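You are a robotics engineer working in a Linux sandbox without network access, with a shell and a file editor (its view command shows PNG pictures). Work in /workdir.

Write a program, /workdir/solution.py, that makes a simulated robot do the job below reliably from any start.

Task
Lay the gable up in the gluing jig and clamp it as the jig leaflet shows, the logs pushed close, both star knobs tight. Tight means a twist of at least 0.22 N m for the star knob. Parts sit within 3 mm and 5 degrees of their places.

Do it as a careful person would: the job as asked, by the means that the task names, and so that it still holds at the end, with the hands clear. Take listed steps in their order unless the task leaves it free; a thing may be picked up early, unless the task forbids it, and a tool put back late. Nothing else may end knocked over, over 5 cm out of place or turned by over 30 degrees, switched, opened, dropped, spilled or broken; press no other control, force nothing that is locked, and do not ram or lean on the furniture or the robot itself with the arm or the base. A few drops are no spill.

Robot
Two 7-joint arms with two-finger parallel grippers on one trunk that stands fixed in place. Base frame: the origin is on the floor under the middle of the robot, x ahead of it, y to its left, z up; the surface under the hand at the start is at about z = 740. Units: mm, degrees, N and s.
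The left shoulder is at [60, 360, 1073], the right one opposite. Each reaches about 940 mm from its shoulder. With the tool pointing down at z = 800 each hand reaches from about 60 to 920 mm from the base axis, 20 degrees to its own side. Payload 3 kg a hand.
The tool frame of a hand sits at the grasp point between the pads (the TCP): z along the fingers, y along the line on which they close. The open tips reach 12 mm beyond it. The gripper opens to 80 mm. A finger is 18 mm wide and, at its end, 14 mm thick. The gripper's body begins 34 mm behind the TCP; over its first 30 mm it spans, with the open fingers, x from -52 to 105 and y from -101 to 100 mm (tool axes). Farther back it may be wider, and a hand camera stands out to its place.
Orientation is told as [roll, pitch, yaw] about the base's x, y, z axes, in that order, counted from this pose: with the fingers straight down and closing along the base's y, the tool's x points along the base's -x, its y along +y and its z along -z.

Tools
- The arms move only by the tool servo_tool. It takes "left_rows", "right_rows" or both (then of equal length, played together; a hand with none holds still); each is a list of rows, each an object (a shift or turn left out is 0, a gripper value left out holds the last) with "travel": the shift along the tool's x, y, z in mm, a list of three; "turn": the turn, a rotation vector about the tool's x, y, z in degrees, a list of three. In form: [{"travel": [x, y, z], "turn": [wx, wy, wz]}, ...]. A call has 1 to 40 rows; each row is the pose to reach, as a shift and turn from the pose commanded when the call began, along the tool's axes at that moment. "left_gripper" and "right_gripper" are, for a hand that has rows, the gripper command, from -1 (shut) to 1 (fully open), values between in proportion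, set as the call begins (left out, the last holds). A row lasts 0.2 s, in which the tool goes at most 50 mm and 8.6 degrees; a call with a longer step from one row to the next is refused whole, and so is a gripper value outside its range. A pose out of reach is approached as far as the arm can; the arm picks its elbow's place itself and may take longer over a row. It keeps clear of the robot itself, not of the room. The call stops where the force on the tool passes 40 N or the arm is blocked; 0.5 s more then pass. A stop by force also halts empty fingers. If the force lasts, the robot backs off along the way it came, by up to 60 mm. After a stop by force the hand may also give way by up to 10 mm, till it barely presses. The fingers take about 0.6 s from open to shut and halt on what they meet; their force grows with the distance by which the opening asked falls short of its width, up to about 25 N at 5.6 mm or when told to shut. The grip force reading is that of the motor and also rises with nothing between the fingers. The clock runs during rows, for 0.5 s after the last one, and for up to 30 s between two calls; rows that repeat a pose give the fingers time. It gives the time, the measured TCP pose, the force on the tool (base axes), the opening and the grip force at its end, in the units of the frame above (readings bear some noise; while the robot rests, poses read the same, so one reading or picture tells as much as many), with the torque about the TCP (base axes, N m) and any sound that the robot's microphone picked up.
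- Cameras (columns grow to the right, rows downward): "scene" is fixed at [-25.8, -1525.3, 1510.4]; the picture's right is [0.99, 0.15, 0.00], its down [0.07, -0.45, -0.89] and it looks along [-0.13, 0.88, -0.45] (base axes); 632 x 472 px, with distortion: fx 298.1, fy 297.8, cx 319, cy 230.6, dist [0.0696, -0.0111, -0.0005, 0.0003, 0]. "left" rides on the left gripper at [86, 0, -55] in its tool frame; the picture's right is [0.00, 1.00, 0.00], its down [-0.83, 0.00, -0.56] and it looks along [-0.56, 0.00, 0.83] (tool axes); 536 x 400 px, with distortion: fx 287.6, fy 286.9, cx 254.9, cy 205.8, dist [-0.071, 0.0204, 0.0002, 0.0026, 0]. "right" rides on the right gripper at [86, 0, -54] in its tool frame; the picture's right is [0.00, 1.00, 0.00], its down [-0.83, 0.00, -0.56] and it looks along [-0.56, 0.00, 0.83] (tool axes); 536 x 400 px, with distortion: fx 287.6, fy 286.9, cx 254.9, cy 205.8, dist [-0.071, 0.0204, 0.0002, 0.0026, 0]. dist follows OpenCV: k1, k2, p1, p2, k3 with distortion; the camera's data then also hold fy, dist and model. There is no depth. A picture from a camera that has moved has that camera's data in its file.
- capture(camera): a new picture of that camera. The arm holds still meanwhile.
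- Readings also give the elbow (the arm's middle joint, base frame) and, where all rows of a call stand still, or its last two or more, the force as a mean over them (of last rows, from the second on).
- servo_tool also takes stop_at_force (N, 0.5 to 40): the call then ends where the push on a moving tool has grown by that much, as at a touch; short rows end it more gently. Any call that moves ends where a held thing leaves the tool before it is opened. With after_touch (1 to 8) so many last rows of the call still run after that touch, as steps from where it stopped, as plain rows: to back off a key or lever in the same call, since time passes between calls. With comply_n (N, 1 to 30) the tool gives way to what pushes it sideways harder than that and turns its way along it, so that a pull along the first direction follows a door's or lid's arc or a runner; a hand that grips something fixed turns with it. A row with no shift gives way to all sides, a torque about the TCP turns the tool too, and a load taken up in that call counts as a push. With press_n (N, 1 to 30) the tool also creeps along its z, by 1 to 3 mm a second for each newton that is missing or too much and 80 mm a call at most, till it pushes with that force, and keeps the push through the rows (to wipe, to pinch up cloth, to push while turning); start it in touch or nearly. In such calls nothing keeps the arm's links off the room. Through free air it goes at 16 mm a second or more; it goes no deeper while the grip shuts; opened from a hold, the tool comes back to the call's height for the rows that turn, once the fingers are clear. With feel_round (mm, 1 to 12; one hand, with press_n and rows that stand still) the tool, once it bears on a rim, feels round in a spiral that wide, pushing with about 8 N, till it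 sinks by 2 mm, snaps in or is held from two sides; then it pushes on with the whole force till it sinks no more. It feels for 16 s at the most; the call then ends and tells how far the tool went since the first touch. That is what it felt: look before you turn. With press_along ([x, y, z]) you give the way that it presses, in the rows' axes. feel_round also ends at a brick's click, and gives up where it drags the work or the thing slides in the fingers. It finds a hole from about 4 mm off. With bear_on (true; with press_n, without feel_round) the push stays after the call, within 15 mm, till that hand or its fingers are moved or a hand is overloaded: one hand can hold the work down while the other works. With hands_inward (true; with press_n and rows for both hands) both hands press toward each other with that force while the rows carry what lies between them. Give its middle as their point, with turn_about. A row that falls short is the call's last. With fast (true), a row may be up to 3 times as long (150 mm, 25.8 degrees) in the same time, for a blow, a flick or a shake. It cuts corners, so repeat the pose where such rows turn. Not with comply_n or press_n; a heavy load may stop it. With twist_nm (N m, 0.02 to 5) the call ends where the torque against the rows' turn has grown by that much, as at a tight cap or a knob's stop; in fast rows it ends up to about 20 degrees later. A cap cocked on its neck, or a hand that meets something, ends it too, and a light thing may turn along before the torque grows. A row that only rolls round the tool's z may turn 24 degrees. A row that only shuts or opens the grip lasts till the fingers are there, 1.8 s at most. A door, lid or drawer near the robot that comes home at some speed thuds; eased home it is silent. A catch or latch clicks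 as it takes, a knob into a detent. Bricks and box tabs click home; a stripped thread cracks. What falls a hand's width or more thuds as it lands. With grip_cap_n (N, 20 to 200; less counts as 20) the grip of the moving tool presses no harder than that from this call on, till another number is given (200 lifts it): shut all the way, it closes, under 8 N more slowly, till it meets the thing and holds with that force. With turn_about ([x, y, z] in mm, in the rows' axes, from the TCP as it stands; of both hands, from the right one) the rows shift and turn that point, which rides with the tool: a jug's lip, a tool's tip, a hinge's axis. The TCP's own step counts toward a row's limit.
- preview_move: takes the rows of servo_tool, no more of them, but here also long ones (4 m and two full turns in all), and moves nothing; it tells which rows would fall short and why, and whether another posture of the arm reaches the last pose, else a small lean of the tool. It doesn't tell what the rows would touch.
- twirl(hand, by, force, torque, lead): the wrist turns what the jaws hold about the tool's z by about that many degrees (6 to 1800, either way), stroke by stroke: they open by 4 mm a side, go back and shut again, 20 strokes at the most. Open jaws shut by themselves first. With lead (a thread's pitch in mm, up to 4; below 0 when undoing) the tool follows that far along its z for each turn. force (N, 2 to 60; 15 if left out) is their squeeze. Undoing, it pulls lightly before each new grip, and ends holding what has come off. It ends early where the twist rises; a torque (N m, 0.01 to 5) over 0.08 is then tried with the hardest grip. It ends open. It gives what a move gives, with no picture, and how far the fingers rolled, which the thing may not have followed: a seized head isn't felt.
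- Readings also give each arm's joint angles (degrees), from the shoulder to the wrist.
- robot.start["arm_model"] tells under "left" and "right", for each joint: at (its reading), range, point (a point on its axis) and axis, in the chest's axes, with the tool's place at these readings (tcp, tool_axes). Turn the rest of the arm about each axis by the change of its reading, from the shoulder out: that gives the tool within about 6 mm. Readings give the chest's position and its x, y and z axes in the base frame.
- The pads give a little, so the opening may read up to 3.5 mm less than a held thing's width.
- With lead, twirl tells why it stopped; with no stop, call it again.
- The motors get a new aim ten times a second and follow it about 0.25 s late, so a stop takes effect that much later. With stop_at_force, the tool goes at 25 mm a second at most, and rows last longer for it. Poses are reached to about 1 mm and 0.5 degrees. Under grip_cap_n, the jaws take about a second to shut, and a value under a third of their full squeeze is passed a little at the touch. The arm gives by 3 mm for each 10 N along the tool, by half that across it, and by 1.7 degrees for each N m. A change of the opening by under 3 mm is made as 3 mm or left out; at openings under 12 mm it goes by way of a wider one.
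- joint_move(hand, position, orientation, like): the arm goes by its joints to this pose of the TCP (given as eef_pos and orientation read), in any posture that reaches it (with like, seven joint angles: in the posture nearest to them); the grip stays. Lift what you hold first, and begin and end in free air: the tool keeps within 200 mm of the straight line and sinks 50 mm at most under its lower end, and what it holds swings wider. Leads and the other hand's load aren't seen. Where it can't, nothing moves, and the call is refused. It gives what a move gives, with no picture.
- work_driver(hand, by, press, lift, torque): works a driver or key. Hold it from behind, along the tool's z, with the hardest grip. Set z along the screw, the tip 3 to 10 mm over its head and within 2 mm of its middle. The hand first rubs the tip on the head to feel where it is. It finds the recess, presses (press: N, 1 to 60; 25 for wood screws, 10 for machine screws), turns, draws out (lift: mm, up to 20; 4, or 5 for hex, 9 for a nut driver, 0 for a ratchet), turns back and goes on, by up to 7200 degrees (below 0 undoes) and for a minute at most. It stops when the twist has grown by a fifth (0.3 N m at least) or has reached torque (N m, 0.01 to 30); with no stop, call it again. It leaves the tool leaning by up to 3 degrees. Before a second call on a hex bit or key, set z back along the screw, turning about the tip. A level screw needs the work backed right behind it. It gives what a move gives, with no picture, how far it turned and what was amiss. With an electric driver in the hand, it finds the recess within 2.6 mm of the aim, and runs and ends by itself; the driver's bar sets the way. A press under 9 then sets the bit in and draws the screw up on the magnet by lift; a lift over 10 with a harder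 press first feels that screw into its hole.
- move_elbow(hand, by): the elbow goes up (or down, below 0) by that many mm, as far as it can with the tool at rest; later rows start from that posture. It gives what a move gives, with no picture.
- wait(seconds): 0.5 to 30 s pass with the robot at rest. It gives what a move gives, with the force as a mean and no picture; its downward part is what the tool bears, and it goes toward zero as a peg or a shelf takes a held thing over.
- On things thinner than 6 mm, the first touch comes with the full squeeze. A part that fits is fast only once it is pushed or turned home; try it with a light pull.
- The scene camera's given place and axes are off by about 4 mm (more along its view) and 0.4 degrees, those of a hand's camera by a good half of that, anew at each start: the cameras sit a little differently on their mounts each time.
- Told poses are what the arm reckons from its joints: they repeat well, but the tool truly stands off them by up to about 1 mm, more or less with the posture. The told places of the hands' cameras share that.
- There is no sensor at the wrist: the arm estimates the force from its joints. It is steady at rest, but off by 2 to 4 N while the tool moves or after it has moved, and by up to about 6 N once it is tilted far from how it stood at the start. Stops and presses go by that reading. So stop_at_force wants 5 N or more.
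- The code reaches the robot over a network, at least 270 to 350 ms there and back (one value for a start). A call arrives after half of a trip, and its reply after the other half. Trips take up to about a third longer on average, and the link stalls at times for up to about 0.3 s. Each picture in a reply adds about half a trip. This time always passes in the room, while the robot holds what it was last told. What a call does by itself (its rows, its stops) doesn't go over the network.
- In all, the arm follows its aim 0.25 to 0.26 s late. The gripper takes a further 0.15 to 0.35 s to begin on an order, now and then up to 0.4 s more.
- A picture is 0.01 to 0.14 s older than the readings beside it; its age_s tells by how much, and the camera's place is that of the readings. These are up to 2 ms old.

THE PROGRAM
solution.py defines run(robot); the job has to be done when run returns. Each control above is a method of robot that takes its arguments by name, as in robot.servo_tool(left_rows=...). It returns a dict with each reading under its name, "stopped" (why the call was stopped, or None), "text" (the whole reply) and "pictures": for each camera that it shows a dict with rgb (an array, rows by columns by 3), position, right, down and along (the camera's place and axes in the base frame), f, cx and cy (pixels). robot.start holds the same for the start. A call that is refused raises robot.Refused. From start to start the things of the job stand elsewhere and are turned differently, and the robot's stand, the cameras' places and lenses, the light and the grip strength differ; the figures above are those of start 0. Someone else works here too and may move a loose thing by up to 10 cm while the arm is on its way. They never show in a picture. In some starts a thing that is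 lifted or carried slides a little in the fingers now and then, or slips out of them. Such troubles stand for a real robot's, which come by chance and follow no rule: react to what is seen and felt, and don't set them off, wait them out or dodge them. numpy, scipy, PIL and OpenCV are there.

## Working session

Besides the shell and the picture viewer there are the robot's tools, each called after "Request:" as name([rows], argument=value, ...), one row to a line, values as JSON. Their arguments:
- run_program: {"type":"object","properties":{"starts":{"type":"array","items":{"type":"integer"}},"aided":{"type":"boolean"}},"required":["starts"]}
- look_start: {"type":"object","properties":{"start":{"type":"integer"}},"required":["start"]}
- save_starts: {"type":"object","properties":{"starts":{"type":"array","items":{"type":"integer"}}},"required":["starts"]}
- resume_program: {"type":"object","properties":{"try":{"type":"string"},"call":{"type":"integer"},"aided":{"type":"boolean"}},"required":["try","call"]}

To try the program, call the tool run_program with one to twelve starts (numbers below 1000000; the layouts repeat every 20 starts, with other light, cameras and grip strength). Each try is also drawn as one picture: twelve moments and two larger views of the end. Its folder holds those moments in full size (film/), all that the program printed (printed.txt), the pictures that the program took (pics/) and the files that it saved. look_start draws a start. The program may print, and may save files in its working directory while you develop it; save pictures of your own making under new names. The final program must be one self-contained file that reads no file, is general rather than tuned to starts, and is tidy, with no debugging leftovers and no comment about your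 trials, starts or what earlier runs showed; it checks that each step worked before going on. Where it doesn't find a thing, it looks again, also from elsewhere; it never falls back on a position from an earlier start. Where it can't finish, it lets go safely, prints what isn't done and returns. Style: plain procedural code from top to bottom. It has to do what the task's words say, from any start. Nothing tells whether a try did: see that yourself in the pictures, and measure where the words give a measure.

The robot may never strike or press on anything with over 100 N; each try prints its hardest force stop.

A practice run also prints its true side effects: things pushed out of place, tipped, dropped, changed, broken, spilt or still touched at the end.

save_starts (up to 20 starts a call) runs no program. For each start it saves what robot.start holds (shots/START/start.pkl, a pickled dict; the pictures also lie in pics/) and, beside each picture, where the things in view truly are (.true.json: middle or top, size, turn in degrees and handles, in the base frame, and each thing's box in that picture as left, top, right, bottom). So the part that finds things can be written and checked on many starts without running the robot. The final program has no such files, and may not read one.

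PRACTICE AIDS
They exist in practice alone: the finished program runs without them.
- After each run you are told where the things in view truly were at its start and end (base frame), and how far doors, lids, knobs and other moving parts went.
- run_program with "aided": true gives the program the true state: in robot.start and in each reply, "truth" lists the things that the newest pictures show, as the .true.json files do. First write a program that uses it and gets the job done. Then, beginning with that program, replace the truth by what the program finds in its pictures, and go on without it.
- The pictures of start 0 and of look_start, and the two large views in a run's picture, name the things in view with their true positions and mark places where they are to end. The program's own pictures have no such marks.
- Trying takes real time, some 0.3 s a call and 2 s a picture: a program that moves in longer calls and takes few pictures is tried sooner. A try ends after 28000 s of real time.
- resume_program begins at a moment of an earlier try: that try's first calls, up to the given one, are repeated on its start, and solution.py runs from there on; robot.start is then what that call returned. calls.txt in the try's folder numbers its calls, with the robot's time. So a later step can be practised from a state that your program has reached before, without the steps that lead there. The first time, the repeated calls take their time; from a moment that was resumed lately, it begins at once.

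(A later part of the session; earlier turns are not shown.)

View /workdir/dev/m043.png

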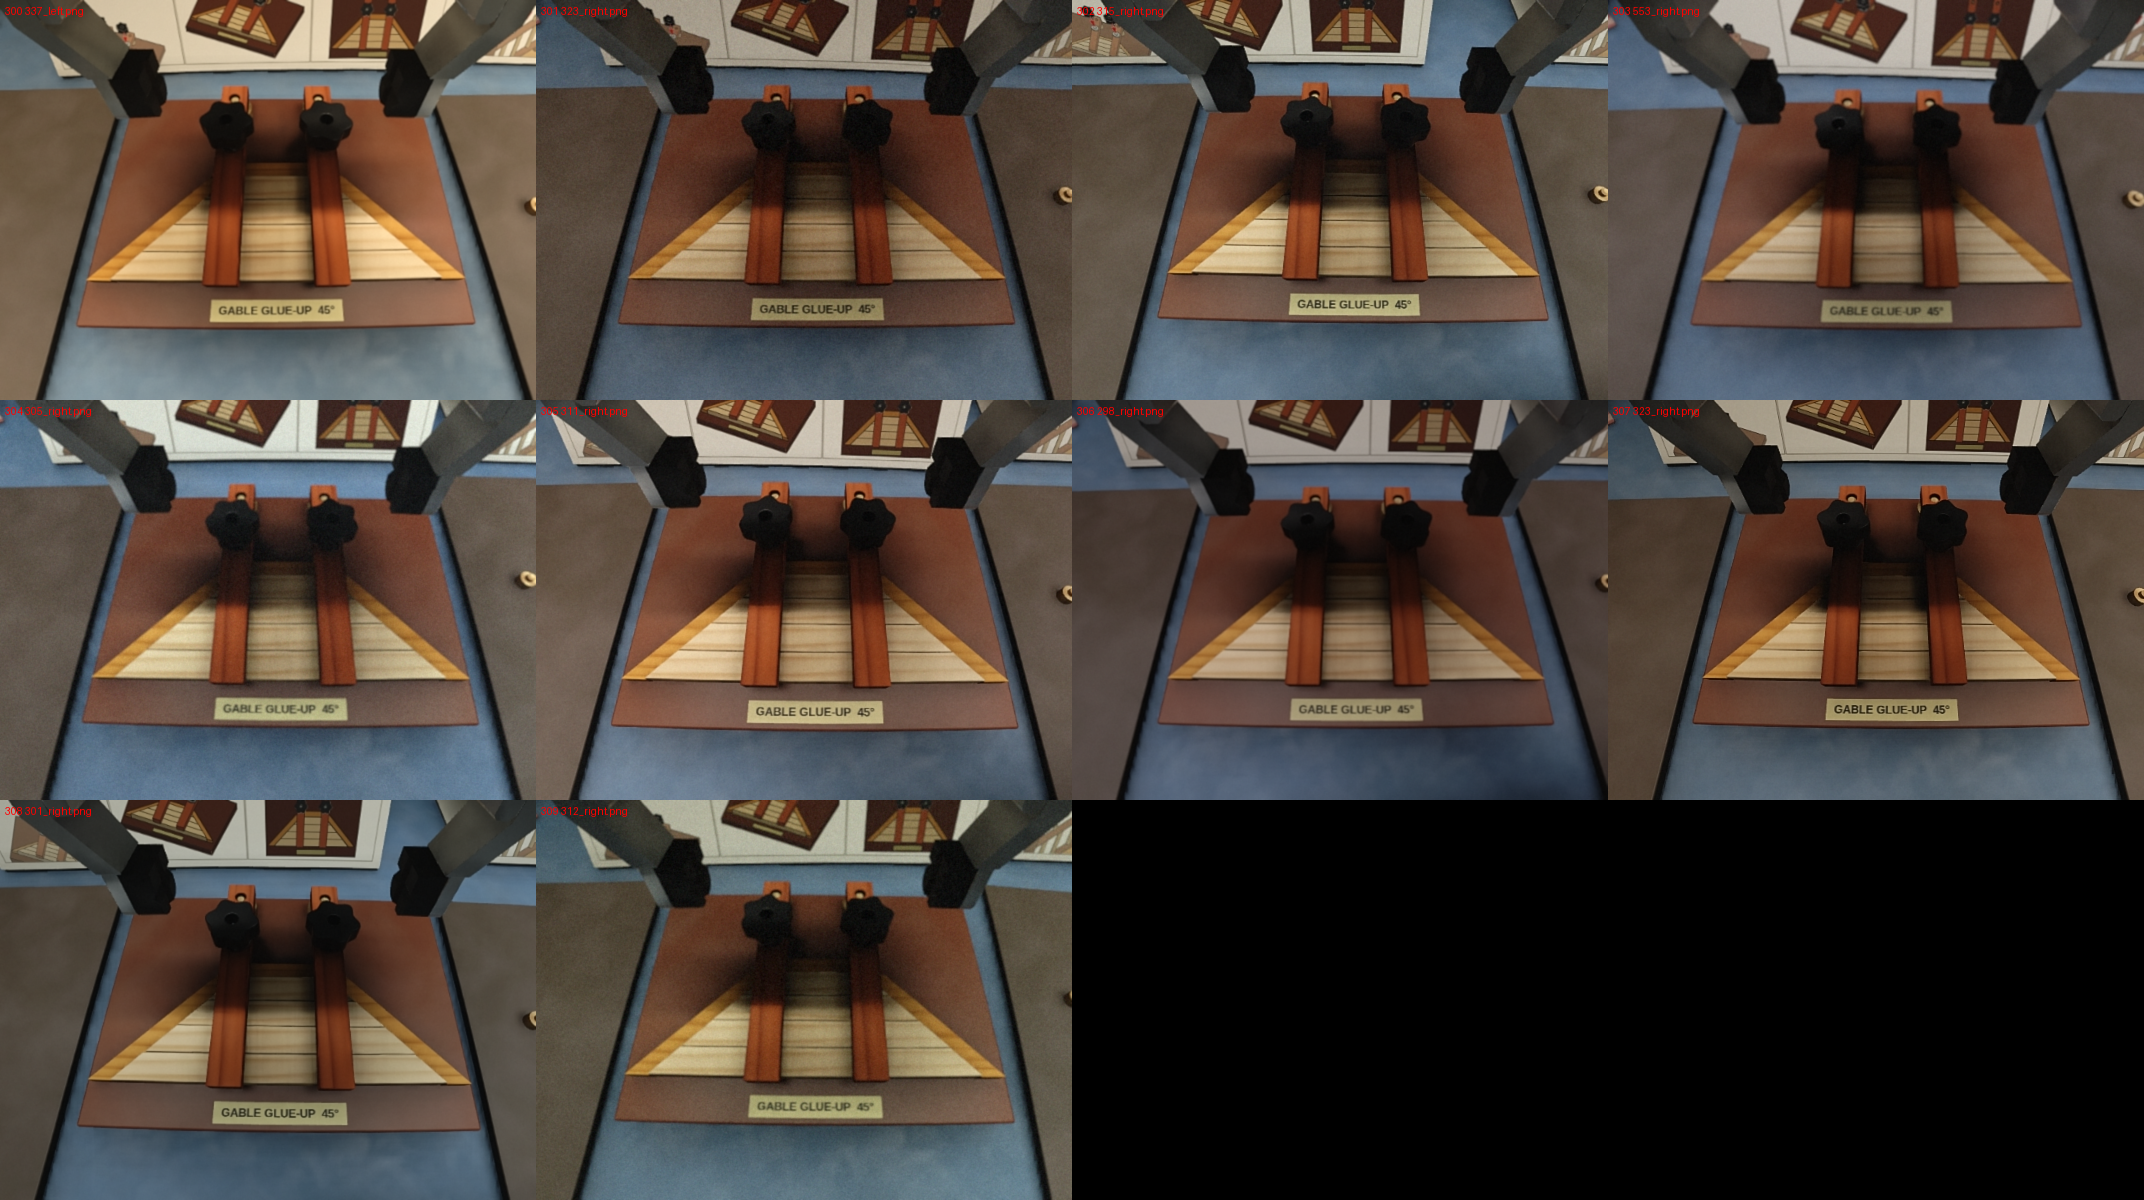

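```bash
cd /workdir && cat runs/043_start303/printed.txt; sed -n 225,420p runs/043_start303/calls.txt | cut -c1-150
```

```text
Setback: the upper log slipped out of the fingers
Setback: the knob is no longer where it was
Setback: the knob is no longer where it was
Setback: the knob is no longer where it was
Setback: the knob is no longer where it was
The gable is laid up and clamped.
225 522.8 s servo_tool
226 523.1 s capture
227 527.2 s servo_tool
228 527.5 s capture
229 529.4 s servo_tool
230 532.4 s servo_tool
231 533.8 s servo_tool
232 535.5 s servo_tool
233 538.3 s servo_tool
234 538.6 s capture
235 540.7 s servo_tool
236 544.5 s servo_tool
237 544.8 s capture
238 546.5 s servo_tool
239 547.9 s servo_tool
240 549.9 s servo_tool
241 550.2 s capture
242 554.4 s servo_tool
243 554.7 s capture
244 556.4 s servo_tool
245 559.4 s servo_tool
246 561.7 s servo_tool
247 563.4 s servo_tool
248 567.4 s servo_tool
249 567.7 s capture
250 569.6 s servo_tool
251 572.4 s servo_tool
252 574.0 s servo_tool
253 579.7 s servo_tool
254 580.9 s servo_tool
255 581.2 s capture
256 650.2 s twirl
257 718.4 s twirl
258 757.1 s twirl
259 771.1 s twirl
260 772.8 s servo_tool
261 776.2 s servo_tool
262 776.5 s capture
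263 779.5 s servo_tool
264 779.8 s capture
265 782.2 s servo_tool
266 782.5 s capture
267 784.9 s servo_tool
268 785.2 s capture
269 787.6 s servo_tool
270 787.9 s capture
271 821.9 s servo_tool
272 822.2 s capture
273 824.4 s servo_tool
274 824.7 s capture
275 827.1 s servo_tool
276 827.5 s capture
277 829.8 s servo_tool
278 830.1 s capture
279 865.6 s servo_tool
280 869.9 s servo_tool
281 870.2 s capture
282 872.6 s servo_tool
283 872.9 s capture
284 875.3 s servo_tool
285 875.6 s capture
286 878.2 s servo_tool
287 878.5 s capture
288 905.3 s servo_tool
289 908.6 s servo_tool
290 908.9 s capture
291 912.0 s servo_tool
292 912.3 s capture
293 914.7 s servo_tool
294 915.0 s capture
295 918.2 s servo_tool
296 918.5 s capture
297 943.6 s servo_tool
298 944.0 s capture
299 946.9 s servo_tool
300 947.2 s capture
301 950.3 s servo_tool
302 950.6 s capture
303 954.4 s servo_tool
304 954.7 s capture
305 957.3 s servo_tool
306 957.7 s capture
307 960.1 s servo_tool
308 960.4 s capture
309 963.5 s servo_tool
310 963.8 s capture
311 997.8 s servo_tool
312 998.2 s capture
313 1001.1 s servo_tool
314 1001.4 s capture
315 1003.8 s servo_tool
316 1004.1 s capture
317 1006.7 s servo_tool
318 1007.0 s capture
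319 1041.6 s servo_tool
320 1046.0 s servo_tool
321 1046.3 s capture
322 1048.7 s servo_tool
323 1049.0 s capture
324 1051.4 s servo_tool
325 1051.8 s capture
326 1054.2 s servo_tool
327 1054.5 s capture
328 1081.7 s servo_tool
329 1084.9 s servo_tool
330 1085.2 s capture
331 1087.6 s servo_tool
332 1087.9 s capture
333 1090.3 s servo_tool
334 1090.6 s capture
335 1092.8 s servo_tool
336 1093.1 s capture
337 1122.6 s servo_tool
338 1122.9 s capture
339 1125.1 s servo_tool
340 1125.5 s capture
341 1129.3 s servo_tool
342 1129.6 s capture
343 1132.7 s servo_tool
344 1133.0 s capture
345 1135.4 s servo_tool
346 1135.7 s capture
347 1138.1 s servo_tool
348 1138.4 s capture
349 1141.0 s servo_tool
350 1141.3 s capture
351 1175.1 s servo_tool
352 1175.4 s capture
353 1177.6 s servo_tool
354 1177.9 s capture
355 1180.3 s servo_tool
356 1180.6 s capture
357 1183.1 s servo_tool
358 1183.4 s capture
359 1218.4 s servo_tool
360 1223.4 s servo_tool
361 1223.7 s capture
362 1226.1 s servo_tool
363 1226.4 s capture
364 1229.6 s servo_tool
365 1229.9 s capture
366 1232.2 s servo_tool
367 1232.5 s capture
368 1266.4 s servo_tool
369 1269.7 s servo_tool
370 1270.0 s capture
371 1272.5 s servo_tool
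372 1272.9 s capture
373 1275.2 s servo_tool
374 1275.6 s capture
375 1278.1 s servo_tool
376 1278.4 s capture
377 1302.1 s servo_tool
378 1302.4 s capture
379 1304.6 s servo_tool
380 1304.9 s capture
381 1308.2 s servo_tool
382 1308.5 s capture
383 1311.4 s servo_tool
384 1311.7 s capture
385 1314.1 s servo_tool
386 1314.4 s capture
387 1316.8 s servo_tool
388 1317.1 s capture
389 1319.5 s servo_tool
390 1319.8 s capture
391 1354.3 s servo_tool
392 1354.7 s capture
393 1357.6 s servo_tool
394 1357.9 s capture
395 1360.3 s servo_tool
396 1360.6 s capture
397 1363.8 s servo_tool
398 1364.1 s capture
399 1398.9 s servo_tool
400 1403.9 s servo_tool
401 1404.2 s capture
402 1407.5 s servo_tool
403 1407.8 s capture
404 1410.3 s servo_tool
405 1410.6 s capture
406 1413.0 s servo_tool
407 1413.3 s capture
408 1447.9 s servo_tool
409 1451.8 s servo_tool
410 1452.2 s capture
411 1455.5 s servo_tool
412 1455.8 s capture
413 1458.2 s servo_tool
414 1458.5 s capture
415 1460.9 s servo_tool
416 1461.3 s capture
417 1485.1 s servo_tool
418 1491.9 s servo_tool
419 1492.3 s capture
420 1495.0 s servo_tool
```

View /workdir/runs/043_start303/film.png

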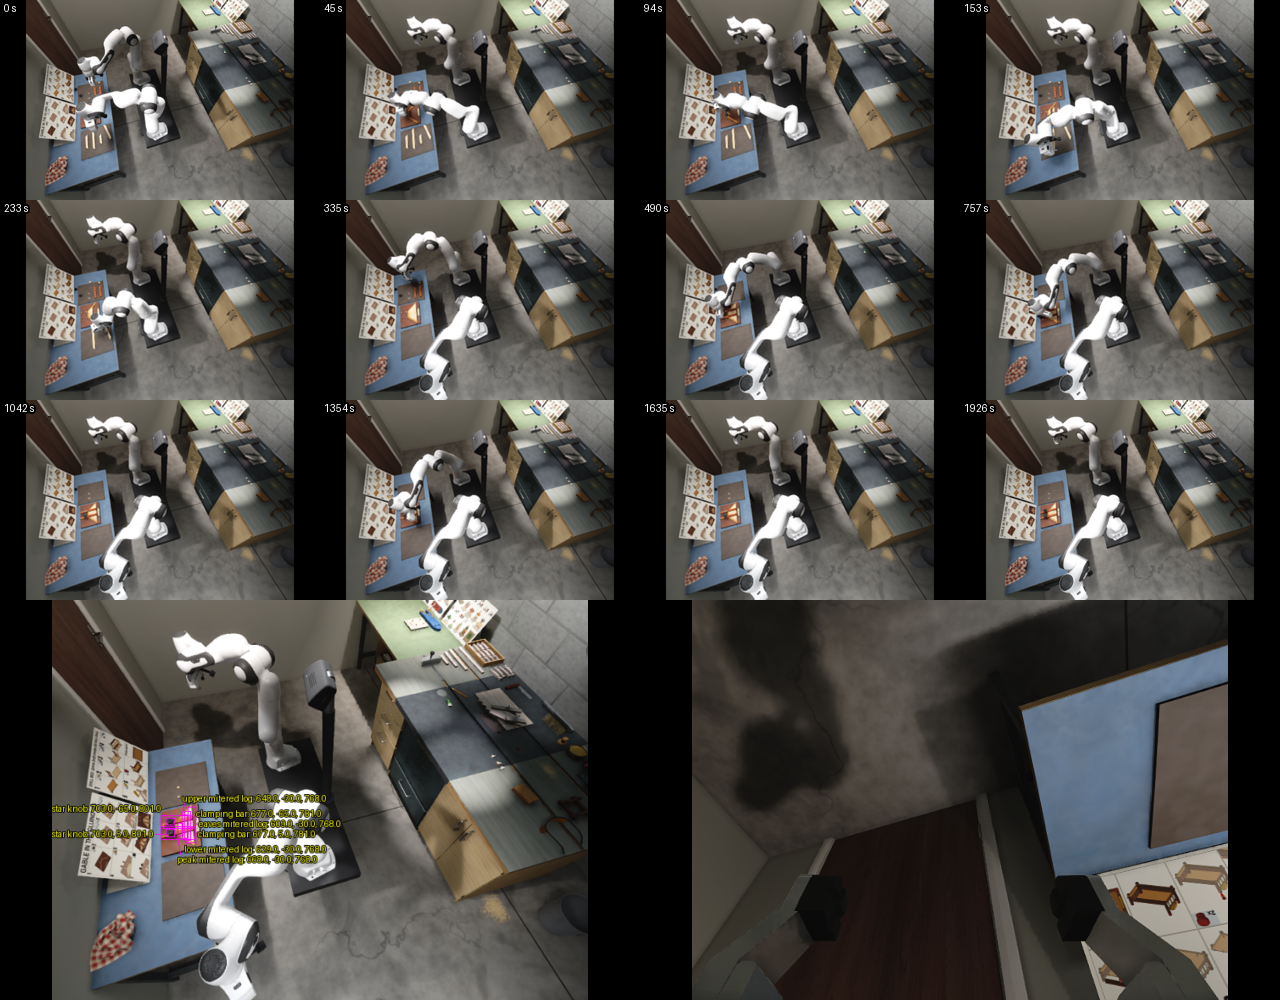

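View /workdir/runs/043_start309/film.png

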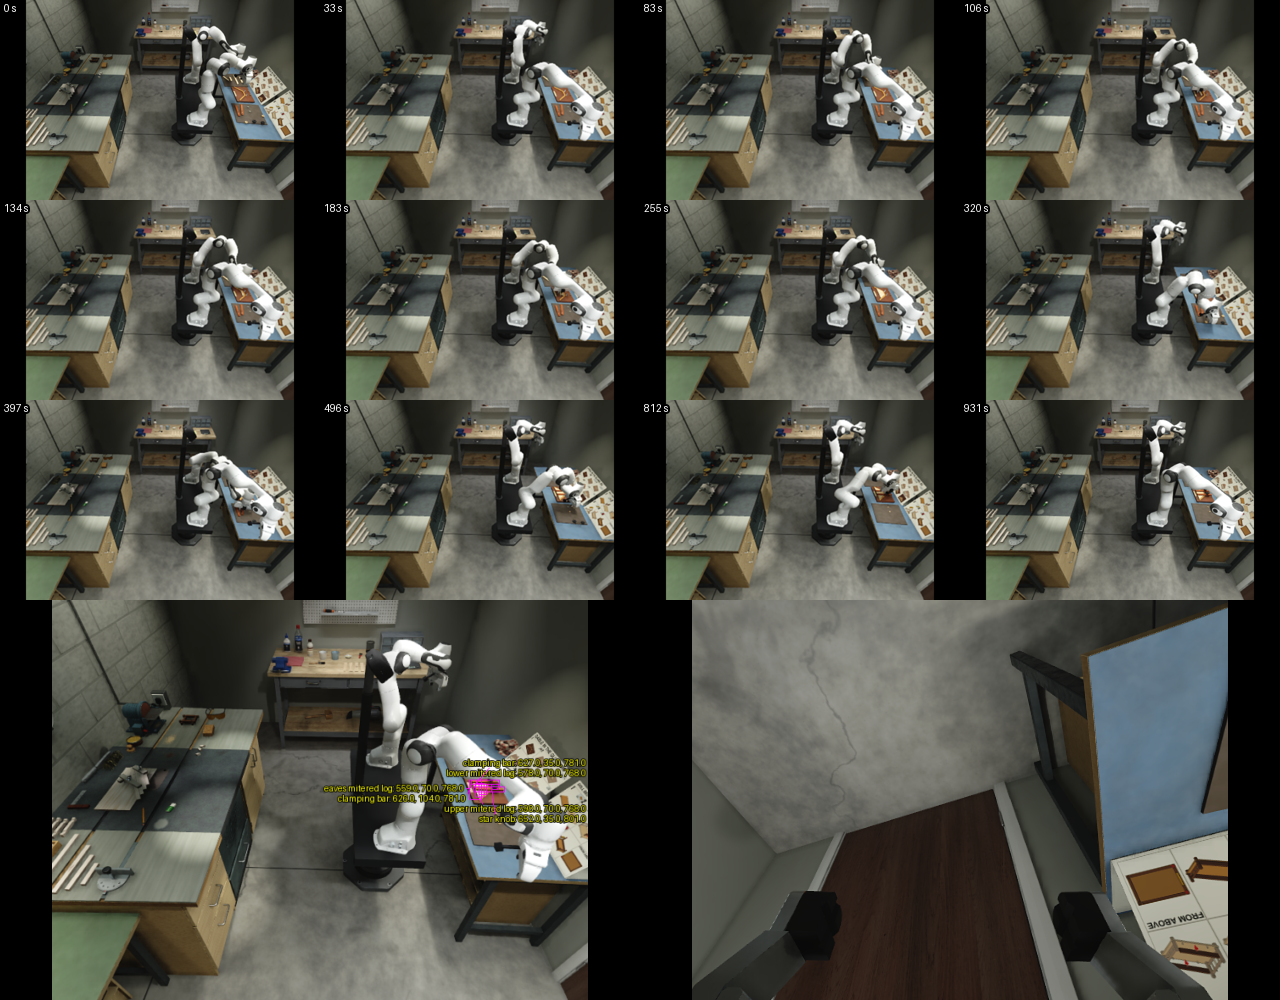

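```bash
cd /workdir && ls runs/043_start303/pics | grep png | sed -n '280,345p' | tr '\n' ' '; sed -n 420,496p runs/043_start303/calls.txt | tr '\n' ';'; echo; ls src; wc -l src/*
```

```text
420 1495.0 s servo_tool;421 1495.3 s capture;422 1498.3 s servo_tool;423 1498.7 s capture;424 1504.5 s servo_tool;425 1508.5 s servo_tool;426 1508.8 s capture;427 1511.2 s servo_tool;428 1511.5 s capture;429 1514.0 s servo_tool;430 1514.4 s capture;431 1516.9 s servo_tool;432 1517.2 s capture;433 1551.2 s servo_tool;434 1551.5 s capture;435 1553.7 s servo_tool;436 1554.1 s capture;437 1556.6 s servo_tool;438 1556.9 s capture;439 1559.3 s servo_tool;440 1559.7 s capture;441 1594.6 s servo_tool;442 1599.6 s servo_tool;443 1599.9 s capture;444 1602.4 s servo_tool;445 1602.8 s capture;446 1605.9 s servo_tool;447 1606.2 s capture;448 1608.6 s servo_tool;449 1608.9 s capture;450 1635.3 s servo_tool;451 1638.5 s servo_tool;452 1638.8 s capture;453 1641.2 s servo_tool;454 1641.6 s capture;455 1643.9 s servo_tool;456 1644.2 s capture;457 1646.8 s servo_tool;458 1647.1 s capture;459 1670.8 s servo_tool;460 1671.1 s capture;461 1673.3 s servo_tool;462 1673.7 s capture;463 1677.8 s servo_tool;464 1678.1 s capture;465 1679.8 s servo_tool;466 1682.8 s servo_tool;467 1684.1 s servo_tool;468 1685.7 s servo_tool;469 1690.5 s servo_tool;470 1693.8 s servo_tool;471 1695.2 s servo_tool;472 1696.7 s servo_tool;473 1699.5 s servo_tool;474 1699.8 s capture;475 1702.2 s servo_tool;476 1702.5 s capture;477 1707.2 s servo_tool;478 1707.5 s capture;479 1709.2 s servo_tool;480 1712.3 s servo_tool;481 1714.2 s servo_tool;482 1715.8 s servo_tool;483 1718.8 s servo_tool;484 1719.2 s capture;485 1721.1 s servo_tool;486 1723.9 s servo_tool;487 1725.5 s servo_tool;488 1725.9 s capture;489 1795.0 s twirl;490 1862.0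 s twirl;491 1900.8 s twirl;492 1915.4 s twirl;493 1917.0 s servo_tool;494 1919.8 s servo_tool;495 1920.1 s capture;496 1926.2 s servo_tool;
00_head.py
10_geometry.py
20_shapes.py
30_fit.py
40_find.py
50_plan.py
60_move.py
70_steps.py
80_run.py
   61 src/00_head.py
  130 src/10_geometry.py
   19 src/20_shapes.py
  182 src/30_fit.py
  305 src/40_find.py
  225 src/50_plan.py
  139 src/60_move.py
  423 src/70_steps.py
   94 src/80_run.py
 1578 total
```

```bash
cd /workdir && sed -n 1,560p solution.py
```

```text
"""Lay the gable up in the gluing jig and clamp it as the leaflet shows.

The four logs are laid and pushed home, peak first. The heel spacers, the clamping bars,
the washers and the star knobs follow, and the knobs are turned tight. Everything is
located by fitting its known edges to the hand cameras' pictures: before it is taken,
while it is held and after it is let go. Lengths are in mm, angles in degrees, forces in N.
"""
from contextlib import suppress
from types import SimpleNamespace

import cv2
import numpy as np
from scipy.optimize import least_squares
from scipy.spatial import ConvexHull
from scipy.spatial.transform import Rotation

# The table and the things on it. The jig's measures count from the middle of its base's top.
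TABLE_Z = 740.0
MAP_X, MAP_Y = (150.0, 950.0), (-760.0, 760.0)
BOARD_HEIGHT, JIG_HEIGHT, PEG_HEIGHT = 9.0, 21.0, 8.0
FENCE_X, STUD_X, PIN_X, POST_Y = 8.95, 34.2, 76.2, 35.0
STUD_TOP, PIN_TOP = 41.0, 23.0
LOG_WIDTH = 19.5
LEAFLET_X = 298.0  # from the bench to the leaflets' feet
LOGS = ("peak log", "upper log", "lower log", "eaves log")
CLAMP_PARTS = ("bar", "washer", "spacer", "knob")

# For each kind: the mix of log red, green and blue in which it stands out.
CONTRAST = {"jig": (1, 0, -1), "board": (0, 0, -1), "spacer": (1, 0, 0), "bar": (1, 0, -1),
            "washer": (0, 0, 1), "knob": (-1, 0, 0), **dict.fromkeys(LOGS, (1, 0, 0))}
# Its log of red over blue, less that of the jig's base.
TINT = {"spacer": -0.12, "bar": 0.58, "washer": -0.65, "knob": -0.65, **dict.fromkeys(LOGS, -0.27)}
# The share of its edges that must be seen for it to count as found.
FOUND = {"bar": 0.33, "spacer": 0.42, "washer": 0.48, "knob": 0.27, **dict.fromkeys(LOGS, 0.33)}
SEEN_IN_PLACE = 0.38
# Where along it the pads take it, best first: the camera must see an end or a hole.
GRIP_AT = {"peak log": (0, -15, 15), "upper log": (-8, -28, 20), "lower log": (-25, -45, 0),
           "eaves log": (-45, -65, -10), "bar": (47, 30, 60, 5), "spacer": (0,), "washer": (0,), "knob": (0,)}

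# The robot.
SIDE = {"left": 1, "right": -1}
SHOULDER = np.array([60.0, 360.0, 1073.0])
NEAREST, FARTHEST = 224.0, 706.0
FINGERS_DOWN = np.diag([-1.0, 1.0, -1.0, 1.0])
FINGER_THICKNESS = 14.0
CAMERA_PLACE, WRIST_PLACE = np.array([86.0, 0.0, -55.0]), np.array([0.0, 0.0, -207.0])
TRAVEL_Z = TABLE_Z + 105.0
TOUCH_FORCE = 7.0
KNOB_TORQUE, LAST_STROKE_TORQUE, KNOB_PITCH = 0.3, 0.38, 1.25
TRIES_PER_STEP = 14

# What the program knows as it goes along; start_job fills it.
job = SimpleNamespace()


class Mishap(Exception):
    """A step did not go as planned and has to be tried again."""


class Shortfall(Mishap):
    """The arm did not get to where it was sent."""


# ---------------------------------------------------------------- geometry

def wrap(angle):
    return (angle + 180.0) % 360.0 - 180.0


def frame(place=(0, 0, 0), angles=(0, 0, 0)):
    """4 x 4 pose from a place and roll, pitch, yaw."""
    pose = np.eye(4)
    pose[:3, :3] = Rotation.from_euler("xyz", angles, degrees=True).as_matrix()
    pose[:3, 3] = place
    return pose


def stepped(step):
    """4 x 4 pose from a shift and a rotation vector."""
    pose = np.eye(4)
    pose[:3, :3] = cv2.Rodrigues(np.radians(step[3:6]))[0]
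    pose[:3, 3] = step[:3]
    return pose


def inverse(pose):
    return np.linalg.inv(pose)


def apply(pose, points):
    return np.asarray(points, float) @ pose[:3, :3].T + pose[:3, 3]


def yaw_of(pose):
    return np.degrees(np.arctan2(pose[1, 0], pose[0, 0]))


def tilt_of(pose):
    return np.degrees(np.arccos(np.clip(pose[2, 2], -1, 1)))


def tool_frame(aim):
    """Pose of the tool for an aim [x, y, z, roll, pitch, yaw]."""
    return frame(aim[:3], aim[3:]) @ FINGERS_DOWN


def aim_of(tool, near_yaw):
    """The aim for a tool pose, with the yaw counted on from near_yaw."""
    angles = Rotation.from_matrix((tool @ FINGERS_DOWN)[:3, :3]).as_euler("xyz", degrees=True)
    angles[2] = near_yaw + wrap(angles[2] - near_yaw)
    return np.r_[tool[:3, 3], angles]


def circle(radius, x=0.0, y=0.0, lobes=0.0, count=24):
    angle = np.arange(count) * 2 * np.pi / count
    radii = radius + lobes * np.cos(6 * angle)
    return np.c_[x + radii * np.cos(angle), y + radii * np.sin(angle)]


def rectangle(x0, x1, y0, y1):
    return np.array([[x0, y0], [x1, y0], [x1, y1], [x0, y1]], float)


def extruded(outline, z0, z1):
    return np.array([[x, y, z] for x, y in outline for z in (z0, z1)])


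def convex(corners):
    """The planes round some corners: inside, all of planes @ [x, y, z, 1] are negative."""
    return np.unique(np.round(ConvexHull(corners).equations, 5), axis=0)


def make_shape(prisms, holes=(), spacing=4.0):
    """A body of prisms (anticlockwise outline, foot, top) with holes through it.

    Its edges are sampled as rows of place, direction and the normals of the two faces
    that meet there; those of a hole are short, as it does not show at a grazing angle.
    Samples of long edges weigh less, so that ends and holes count."""
    rows = []
    for index, (outline, z0, z1) in enumerate(list(prisms) + [(o[::-1], a, b) for o, a, b in holes]):
        is_hole, is_round = index >= len(prisms), len(outline) > 8
        sides = np.roll(outline, -1, axis=0) - outline
        lengths = np.linalg.norm(sides, axis=1)
        along = np.c_[sides / lengths[:, None], np.zeros(len(sides))]
        outward = np.cross(along, [0, 0, 1])
        owner = 0 if is_hole else index
        for k, corner in enumerate(outline):
            count = max(1, int(round(lengths[k] / spacing)))
            for share in (np.arange(count) + 0.5) / count:
                for z, up in ((z0, -1), (z1, 1)) if z1 - z0 > spacing else ((z1, 1),):
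                    faces = [0, 0, 0.3 * up] * 2 if is_hole else [*outward[k], 0, 0, up]
                    rows.append(np.r_[corner + share * sides[k], z, along[k], faces, 0, owner, min(1, 8 / count)])
            count = 0 if is_hole else int(round((z1 - z0) / spacing))
            for z in z0 + (np.arange(count) + 0.5) * (z1 - z0) / max(count, 1):
                rows.append(np.r_[corner, z, 0, 0, 1, outward[k], outward[k - 1], is_round, owner, 1])
    rows = np.array(rows)
    pieces = [extruded(*prism) for prism in prisms]
    return {"points": rows[:, 0:3], "tangents": rows[:, 3:6], "face_a": rows[:, 6:9],
            "face_b": rows[:, 9:12], "smooth": rows[:, 12] > 0, "owner": rows[:, 13], "weight": rows[:, 14],
            "pieces": pieces, "solids": [convex(piece) for piece in pieces],
            "corners": np.vstack(pieces), "outline": prisms[0][0], "span": prisms[0][1:],
            "round": len(prisms[0][0]) > 8}


def log_shape(length):
    """A mitred log lies along x; its short side faces +y."""
    long, short, half = length / 2, length / 2 - LOG_WIDTH, LOG_WIDTH / 2
    outline = np.array([[-long, -half], [long, -half], [short, half], [-short, half]])
    return make_shape([(outline, -7, 7)], spacing=4.5)


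def jig_shape():
    """The jig's base, fence, pins and studs; the gable's peak points along x."""
    head = np.array([[FENCE_X, -35.1], [22.5, -39.4], [22.5, 39.4], [FENCE_X, 35.1]])
    wing = np.array([head[3], head[2], [-65.0, 126.7], [-65.0, 109.1]])
    prisms = [(rectangle(-99.4, 99.4, -137.2, 137.2), -JIG_HEIGHT, 0)]
    prisms += [(outline, 0, 9.65) for outline in (head, wing, (wing * [1, -1])[::-1])]
    for y in (-POST_Y, POST_Y):
        prisms.append((circle(4, PIN_X, y, count=12), 0, PIN_TOP - 0.6))
        prisms.append((circle(4, STUD_X, y, count=12), 0, STUD_TOP - 1.5))
    return make_shape(prisms, spacing=5.0)


def finger_corners(opening, margin=0.0):
    """Corners of the four convex pieces that make the two fingers, in the tool frame."""
    pieces = []
    for side in (-1, 1):
        for levels in (((12.0 + margin, 0, 14.5, 9), (-5.5 - margin, 0, 16, 9)),
                       ((-5.5, 7, 16, 9.5), (-22, 13, 27, 11), (-36, 13, 27, 11))):
            pieces.append(np.array([[x * (half + margin), side * (opening / 2 + y), z]
                                    for z, inner, outer, half in levels for x in (-1, 1)
                                    for y in (inner - margin, outer + margin)]))
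    return pieces


SHAPES = {
    "jig": jig_shape(),
    "board": make_shape([(rectangle(-150, 150, -145, 145), -BOARD_HEIGHT, 0)], spacing=10.0),
    "peg": make_shape([(circle(7), -10, 6)]),
    **{name: log_shape(109 + 2 * LOG_WIDTH * row) for row, name in enumerate(LOGS)},
    "spacer": make_shape([(circle(13.05, count=32), -7, 7)], [(circle(4.1, count=16), -7, 7)], 3.0),
    "bar": make_shape([(rectangle(-81.8, 81.8, -10.75, 10.75), -6, 6)],
                      [(circle(4.7, x, count=16), -6, 6) for x in (26, 68)], 5.0),
    "washer": make_shape([(circle(12.1, count=32), -1.5, 1.5)], [(circle(4.5, count=16), -1.5, 1.5)]),
    "knob": make_shape([(circle(16.95, lobes=1.9, count=48), -2, 10.3), (circle(9.4), -10.5, -2)],
                       [(circle(4.7, count=20), -10.5, 10.3)], 3.0),
}
JIG_LABEL = extruded(rectangle(-95, -81, -45, 45), 0, 0.2)

# The leaflet's steps: each part and its place in the jig.
STEPS = [(name, frame((FENCE_X - LOG_WIDTH * (row + 0.5), 0, 7), (0, 0, -90))) for row, name in enumerate(LOGS)]
STEPS += [(kind, frame((x, y, z))) for kind, x, z in
          (("spacer", PIN_X, 7), ("bar", STUD_X - 26, 20), ("washer", STUD_X, 27.5), ("knob", STUD_X, 39.5))
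          for y in (POST_Y, -POST_Y)]


# ---------------------------------------------------------------- fitting shapes to pictures

def make_view(picture, hand, tool, opening):
    """A picture with all that is needed to compare shapes with it."""
    camera = np.eye(4)
    camera[:3, :3] = Rotation.from_matrix(np.array([picture[k] for k in ("right", "down", "along")]).T).as_matrix()
    camera[:3, 3] = picture["position"]
    raw = np.asarray(picture["rgb"], np.float32)
    image = cv2.GaussianBlur(raw, (0, 0), 0.8)
    slope = np.abs(cv2.Sobel(image, cv2.CV_32F, 1, 1, ksize=3)).mean(axis=2)
    back = inverse(tool)
    return {"hand": hand, "camera": camera, "tool": tool, "opening": opening, "image": image,
            "noise": 0.15 + 0.25 * float(np.median(slope)),
            "lens": (picture["f"], picture.get("fy", picture["f"]), picture["cx"], picture["cy"],
                     *picture.get("dist", (0, 0, 0, 0, 0))),
            "fingers": [convex(piece) @ back for piece in finger_corners(opening, 1.0)]}


def camera_of(view):
    """The camera's true pose: the told one, corrected for how it sits on its mount."""
    return view["camera"] @ job.mount[view["hand"]]


def pixels(view, local):
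    """Picture coordinates of points given in the camera's frame."""
    fx, fy, cx, cy, k1, k2, p1, p2, k3 = view["lens"]
    depth = np.maximum(local[..., 2], 1.0)
    x, y = np.clip(local[..., 0] / depth, -1.5, 1.5), np.clip(local[..., 1] / depth, -1.5, 1.5)
    r = x * x + y * y
    gain = 1 + r * (k1 + r * (k2 + r * k3))
    return np.stack([fx * (x * gain + 2 * p1 * x * y + p2 * (r + 2 * x * x)) + cx,
                     fy * (y * gain + p1 * (r + 2 * y * y) + 2 * p2 * x * y) + cy], axis=-1)


def project(view, points):
    return pixels(view, apply(inverse(camera_of(view)), points))


def in_picture(view, at, margin=3):
    height, width = view["image"].shape[:2]
    return np.all((at > margin) & (at < [width - 1 - margin, height - 1 - margin]), axis=-1)


def sample(image, at):
    at = at.astype(np.float32)
    return cv2.remap(image, at[..., 0], at[..., 1], cv2.INTER_LINEAR, borderMode=cv2.BORDER_REPLICATE)


def hidden_by(planes, points, eye):
    """Which points have the convex solid between them and the eye."""
    near = points @ planes[:, :3].T + planes[:, 3]
    far = planes[:, :3] @ eye + planes[:, 3]
    crossing = near / np.where(np.abs(near - far) < 1e-9, 1e-9, near - far)
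    enters = np.where(near > 0, np.where(far < near, crossing, 9.0), 0.0).max(axis=1)
    leaves = np.where((near <= 0) & (far > 0), crossing, 1.0).min(axis=1)
    return leaves - enters > 0.004


def solids_of(things):
    return [planes @ inverse(thing.pose) for thing in things for planes in SHAPES[thing.kind]["solids"]]


def visible_edges(view, kind, pose, others=()):
    """Indices of the shape's edge samples that this view can show."""
    shape = SHAPES[kind]
    eye = camera_of(view)[:3, 3]
    local_eye = apply(inverse(pose), eye)
    sight = local_eye - shape["points"]
    sight /= np.linalg.norm(sight, axis=1)[:, None]
    a, b = (shape["face_a"] * sight).sum(axis=1), (shape["face_b"] * sight).sum(axis=1)
    shown = np.where(shape["smooth"], a * b < 0, (a > 0.1) | (b > 0.1))
    points = apply(pose, shape["points"])
    index = np.flatnonzero(shown & in_picture(view, project(view, points)))
    if len(shape["solids"]) > 1:
        for owner, planes in enumerate(shape["solids"]):
            index = index[(shape["owner"][index] == owner) | ~hidden_by(planes, shape["points"][index], local_eye)]
    for planes in list(others) + view["fingers"]:
        index = index[~hidden_by(planes, points[index], eye)]
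    return index


def find_edges(view, at, normal, span):
    """How far along each normal the picture has its edge, and how sure that is (0 to 1)."""
    offsets = np.arange(-np.ceil(span) - 3, np.ceil(span) + 4)
    line = at[:, None] + offsets[None, :, None] * normal[:, None]
    tangent = (normal[:, ::-1] * [1, -1])[:, None]
    left, middle, right = (sample(view["image"], line + shift * tangent) for shift in (-1.3, 0, 1.3))
    profile = (left + middle + right) / 3
    slope = np.linalg.norm(profile[:, 2:] - profile[:, :-2], axis=2) / 2
    askew = np.linalg.norm(right - left, axis=2)[:, 1:-1] / 2.6
    before, peak, after = slope[:, 1:-3], slope[:, 2:-2], slope[:, 3:-1]
    floor = np.minimum(slope[:, :-4], slope[:, 4:])
    clear = np.maximum(peak - floor, 0) / (view["noise"] + 0.01 * profile[:, 3:-3].mean(axis=2))
    square = np.exp(-4 * (askew[:, 2:-2] / (peak + 1e-6)) ** 2)
    sure = (peak >= before) * (peak > after) * square * clear ** 2 / (clear ** 2 + 4)
    where = offsets[3:-3] + 0.5 * (before - after) / np.minimum(before - 2 * peak + after, -1e-6)
    best = np.argmax(sure * np.log(2 + clear) * np.exp(-np.minimum((where / span) ** 2, 50)), axis=1)
    rows = np.arange(len(at))
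    return np.clip(where[rows, best], -span - 1, span + 1), sure[rows, best]


def edge_terms(view, kind, pose, index, span):
    """Misses of the edge samples, their sureness, and their change with a step of the camera."""
    shape = SHAPES[kind]
    to_camera = inverse(camera_of(view)) @ pose
    local = apply(to_camera, shape["points"][index])
    moved = pixels(view, local + 0.1 * np.r_[np.zeros((1, 3)), np.eye(3)][:, None])
    change = np.moveaxis(moved[1:] - moved[0], 0, 2) * 10
    tangent = np.einsum("nij,nj->ni", change, shape["tangents"][index] @ to_camera[:3, :3].T)
    normal = tangent[:, ::-1] * [1, -1] / (np.linalg.norm(tangent, axis=1)[:, None] + 1e-9)
    miss, sure = find_edges(view, moved[0], normal, span)
    pull = np.einsum("ni,nij->nj", normal, change)
    return miss, sure, local, pull, to_camera


def fit(views, kind, start, slack, others=(), spans=(6, 6, 4, 4, 2.5, 2.5, 1.5), axes=None, mount_slack=None):
    """Fit a shape's pose to the edges in the views, searching so many pixels (spans) in turn.

    slack is how far the pose may plausibly be from start, along and about the given axes
    (the base's if none). With mount_slack the camera's seat on its mount is fitted as well."""
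    hand = views[0]["hand"]
    pivot = np.eye(4) if axes is None else axes.copy()
    pivot[:3, 3] = start[:3, 3]
    prior = 1 / np.r_[slack, np.full(6, 1e-6) if mount_slack is None else mount_slack] ** 2
    total, pose, mount = np.zeros(12), start, job.mount[hand]
    for count, span in enumerate(spans):
        if count % 2 == 0:
            shown = [visible_edges(view, kind, pose, others) for view in views]
        matrix, vector = np.diag(prior), -prior * total
        for view, index in zip(views, shown):
            if len(index) < 8:
                continue
            miss, sure, local, pull, to_camera = edge_terms(view, kind, pose, index, span)
            turn = camera_of(view)[:3, :3].T @ pivot[:3, :3]
            lever = np.radians(np.cross(local - to_camera[:3, 3], pull))
            rows = np.c_[pull @ turn, lever @ turn, -pull, -np.radians(np.cross(local, pull))]
            weight = sure / (1 + (2.5 * miss / span) ** 2) ** 2
            matrix += rows.T @ (rows * weight[:, None])
            vector += rows.T @ (weight * miss)
        total += np.linalg.solve(matrix, vector)
        pose = pivot @ stepped(total[:6]) @ inverse(pivot) @ start
        if mount_slack is not None:
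            job.mount[hand] = mount @ stepped(total[6:])
    return pose


def sides_of(kind, pose):
    """The groups of a shape's edges of which each must be seen: ends and length, or a washer's hole and rim."""
    shape = SHAPES[kind]
    if kind == "washer":
        hole = np.linalg.norm(shape["points"], axis=1) < 8
        return [hole, ~hole]
    if not shape["round"]:
        crosswise, lengthwise = np.abs(shape["tangents"][:, 0]) < 0.9, [1, 0, 0]
    elif abs(pose[2, 2]) < 0.6:
        crosswise, lengthwise = shape["tangents"][:, 2] > 0.9, np.cross(pose[2, :3], [0, 0, 1])
    else:
        return [np.s_[:]]
    return [~crosswise] + [crosswise & (side * shape["points"] @ lengthwise > 0) for side in (-1, 1)]


def support(views, kind, pose, others=(), whole=False):
    """The share of a shape's edges that the views bear out; with whole, its weakest side counts too."""
    shape = SHAPES[kind]
    seen, expected = np.zeros((2, len(shape["points"])))
    for view in views:
        index = visible_edges(view, kind, pose, others)
        if len(index) >= 8:
            miss, sure = edge_terms(view, kind, pose, index, 1.5)[:2]
            seen[index] += sure * np.exp(-0.5 * (miss / 0.9) ** 2) * shape["weight"][index]
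            expected[index] += shape["weight"][index]
    share = seen.sum() / max(expected.sum(), 25)
    if whole:
        share = np.sqrt(share * min(seen[side].sum() / max(expected[side].sum(), 4) for side in sides_of(kind, pose)))
    return share


def best_fit(views, kind, starts, slack, others=(), whole=False, **options):
    """The best of the fits from several starting poses, as a thing with a kind, pose and score."""
    poses = [fit(views, kind, start, slack, others, **options) for start in starts]
    scores = [support(views, kind, pose, others, whole) for pose in poses]
    return SimpleNamespace(kind=kind, pose=poses[np.argmax(scores)], score=max(scores), views=views)


# ---------------------------------------------------------------- finding things

def grid(step):
    """The x and y of a map of the work area: x grows along its rows, y down its columns."""
    return np.meshgrid(np.arange(MAP_X[0], MAP_X[1], step), np.arange(MAP_Y[0], MAP_Y[1], step))


def height_map(things, margin=0):
    """The height of the table and the things on it, mm by mm, with each widened by margin."""
    heights = np.full(grid(1.0)[0].shape, job.table_z, np.float32)
    pieces = [apply(thing.pose, piece) for thing in things for piece in SHAPES[thing.kind]["pieces"]]
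    for corners in sorted(pieces, key=lambda piece: piece[:, 2].max()):
        hull = cv2.convexHull(np.round((corners[:, :2] - [MAP_X[0], MAP_Y[0]]) * 16).astype(np.int32))
        cv2.fillConvexPoly(heights, hull, float(corners[:, 2].max()), shift=4)
    return cv2.dilate(heights, cv2.getStructuringElement(cv2.MORPH_ELLIPSE, (2 * margin + 1,) * 2))


def map_cells(points):
    """The rows and the columns of points in a height map."""
    return tuple(np.round(np.clip(points[:, axis], low, high - 1) - low).astype(int)
                 for axis, (low, high) in ((1, MAP_Y), (0, MAP_X)))


def height_at(heights, points):
    return heights[map_cells(points)]


def placed_things():
    return [SimpleNamespace(kind=STEPS[step][0], pose=job.jig @ place) for step, place in job.placed.items()]


def all_things(but=None):
    things = [SimpleNamespace(kind="jig", pose=job.jig)] + list(job.boards.values()) + job.pegs
    return things + placed_things() + [part for part in job.loose if part is not but]


def top_view(view, height, depth=MAP_X, left_out=()):
    """The slopes (x + iy) of the picture's log colours as laid on a level plane, and where it shows that."""
    x, y = grid(2.0)
    at = project(view, np.dstack([x, y, np.full_like(x, height)]))
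    free = np.ones(view["image"].shape[:2], np.uint8)
    for piece in [apply(view["tool"], piece) for piece in finger_corners(view["opening"], 1.0)] + list(left_out):
        cv2.fillConvexPoly(free, cv2.convexHull(project(view, piece).astype(np.int32)), 0)
    colours = cv2.GaussianBlur(sample(np.log(view["image"] + 4), at), (0, 0), 1.0)
    shown = in_picture(view, at, 5) & (cv2.erode(sample(free, at), np.ones((5, 5))) > 0)
    slopes = np.gradient(colours, axis=1) + 1j * np.gradient(colours, axis=0)
    return slopes, shown & (x > depth[0]) & (x < depth[1])


def outline_stamp(outline, yaw, radius):
    """The slopes round a turned outline on the map, with its ends as strong as its sides."""
    half = int(radius / 2) + 6
    area = np.zeros((2 * half + 1, 2 * half + 1), np.uint8)
    corners = outline @ frame(angles=(0, 0, yaw))[:2, :2].T / 2 + half
    cv2.fillPoly(area, [np.round(corners * 16).astype(np.int32)], 255, shift=4)
    area, turn = cv2.GaussianBlur(area.astype(np.float32), (0, 0), 1.2), np.exp(1j * np.radians(yaw))
    slopes = (np.gradient(area, axis=1) + 1j * np.gradient(area, axis=0)) / turn
    return (slopes.real / np.abs(slopes.real).sum() + 1j * slopes.imag / np.abs(slopes.imag).sum()) * turn / 2


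def outline_matches(kind, tipped, signed, unsigned):
    """How well a kind's outline, lying flat or tipped, matches the edges all over the map, yaw by yaw.

    The round parts glint, so their rims and holes are also sought among edges of any colour and sign."""
    def match(edges, stamp):
        return sum(cv2.filter2D(np.float32(half(edges)), -1, np.float32(half(stamp)), borderType=cv2.BORDER_CONSTANT)
                   for half in (np.real, np.imag))

    outline = SHAPES[kind]["outline"]
    radius = np.linalg.norm(outline, axis=1).max()
    if kind == "washer" or (SHAPES[kind]["round"] and not tipped):
        for narrowing, yaw in [(1, 0)] + [(0.75, yaw) for yaw in (0, 45, 90, 135)] * tipped:
            rim, hole = (outline_stamp(circle(size) * [1, narrowing], yaw, radius) for size in (radius, 4.5))
            both = sum(share * stamp ** 2 / (np.abs(stamp) + 1e-9) for share, stamp in ((0.67, rim), (0.33, hole)))
            yield np.maximum(match(signed, rim) * (not tipped), match(unsigned, both)), 0
    else:
        outline = rectangle(outline[:, 0].min(), outline[:, 0].max(), -8, 8) if tipped else outline
        for yaw in np.arange(0, 360 if kind in LOGS and not tipped else 180, 360 / radius):
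            yield match(signed, outline_stamp(outline, yaw, radius)), yaw


def spot(top_views, kind, count, allowed=True, tipped=False):
    """The likeliest places [x, y, yaw] of a thing's outline in the top views, where the map allows it."""
    seen = sum(shown.astype(np.float32) for _, shown in top_views)
    left, top, width, height = cv2.boundingRect((seen > 0).astype(np.uint8))
    box = np.s_[top:top + height, left:left + width]
    if not np.any((seen > 0) & allowed):
        return []
    signed = unsigned = 0
    for slopes, shown in top_views:
        share, own = shown[box] / np.maximum(seen[box], 1), slopes[box] @ np.float32(CONTRAST[kind])
        signed = signed + share * own / np.sqrt(np.abs(own) ** 2 + 0.003)
        strength = (np.abs(slopes[box]) ** 2).sum(axis=2) + (0.001 if tipped else 0.006)
        unsigned = unsigned + share * (slopes[box] ** 2).sum(axis=2) / strength
    best, best_yaw = np.zeros((2, height, width), np.float32)
    for match, yaw in outline_matches(kind, tipped, signed, unsigned):
        best_yaw[match > best] = yaw
        best = np.maximum(best, match)
    best *= ((seen > 0) & allowed)[box]
    x, y = (values[box] for values in grid(2.0))
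    places = []
    while len(places) < count and best.max() > 0.25:
        peak = np.unravel_index(np.argmax(best), best.shape)
        places.append((x[peak], y[peak], best_yaw[peak]))
        best[np.hypot(x - x[peak], y - y[peak]) < 22] = 0
    return places


def attitudes(kind, yaw, by_a_step):
    """How a part may lie: flat, and otherwise. Only by a step can it lean."""
    turns = [frame(angles=(0, 0, turn)) for turn in {"bar": (0, 180), "knob": (0, 30)}.get(kind, (0,))]
    flat = [(0, 0, yaw)] + [(0, 180, yaw)] * (kind == "knob")
    if SHAPES[kind]["round"]:
        tilts = {"spacer": [90], "knob": [37, 90], "washer": [50]}[kind] + [22] * by_a_step
        tipped = [(0, tilt, yaw + way) for tilt in tilts for way in range(0, 360, 45)]
    else:
        tipped = [(roll, 0, yaw) for roll in [-90, 90] + [-30, 0, 30] * by_a_step]
    return [[frame(angles=angles) @ turn for angles in group for turn in turns] for group in (flat, tipped)]


def settled(kind, pose, heights):
    """The pose in which a part comes to rest as it sinks; a log or bar may slope along its length."""
    across, poses = np.cross([0, 0, 1], pose[:3, 0]), []
    for slope in [0] if SHAPES[kind]["round"] else range(-21, 22, 3):
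        sloped = pose.copy()
        sloped[:3, :3] = stepped(np.r_[0, 0, 0, slope * across])[:3, :3] @ pose[:3, :3]
        points = apply(sloped, SHAPES[kind]["points"])
        sloped[2, 3] += np.percentile(height_at(heights, points) - points[:, 2], 75 if SHAPES[kind]["round"] else 99)
        poses.append(sloped)
    return min(poses, key=lambda sloped: sloped[2, 3])


def identify(views, kind, x, y, yaw, heights):
    """The pose in which a part near x, y best explains the views."""
    def standing(turned, level):
        return frame((x, y, level - apply(turned, shape["corners"])[:, 2].min())) @ turned

    shape = SHAPES[kind]
    under = height_at(heights, apply(frame((x, y, 0), (0, 0, yaw)), shape["points"] * [1.05, 1.3, 1]))
    by_a_step = int(np.ptp(under) > 3 or kind == "washer")
    levels = set(np.percentile(under, (0, 50, 85, 100), method="nearest"))
    levels |= {level + PEG_HEIGHT for level in levels if kind == "washer"}
    flat, tipped = attitudes(kind, yaw, by_a_step)
    guesses = [(standing(turned, level), [5, 5, 0.7, 0.4, 0.4, 8]) for turned in flat for level in levels]
    for turned in tipped:
        starts = [standing(turned, np.mean(under))]
        starts += [settled(kind, starts[0], heights)] if np.ptp(under) > 3 else []
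        guesses += [(start, [5, 5, 4, 12, 12, 12] if by_a_step else [5, 5, 0.7, 1, 1, 12]) for start in starts]
    parts, others = [], solids_near(x, y)
    for start, slack in guesses:
        part = best_fit(views, kind, [start], slack, others, whole=True, spans=(8, 8, 5, 4, 2.5, 2.5, 1.5))
        part.score *= resting_well(part, heights) * (1.0 if slack[3] < 1 else 0.9 if tilt_of(part.pose) < 55 else 0.85)
        parts.append(part)
    return max(parts, key=lambda part: part.score)


def solids_near(x, y):
    """The placed parts above the logs, where they may hide a part at x, y."""
    return solids_of(thing for thing in placed_things()
                     if thing.kind in CLAMP_PARTS and np.hypot(*(thing.pose[:2, 3] - (x, y))) < 90)
```

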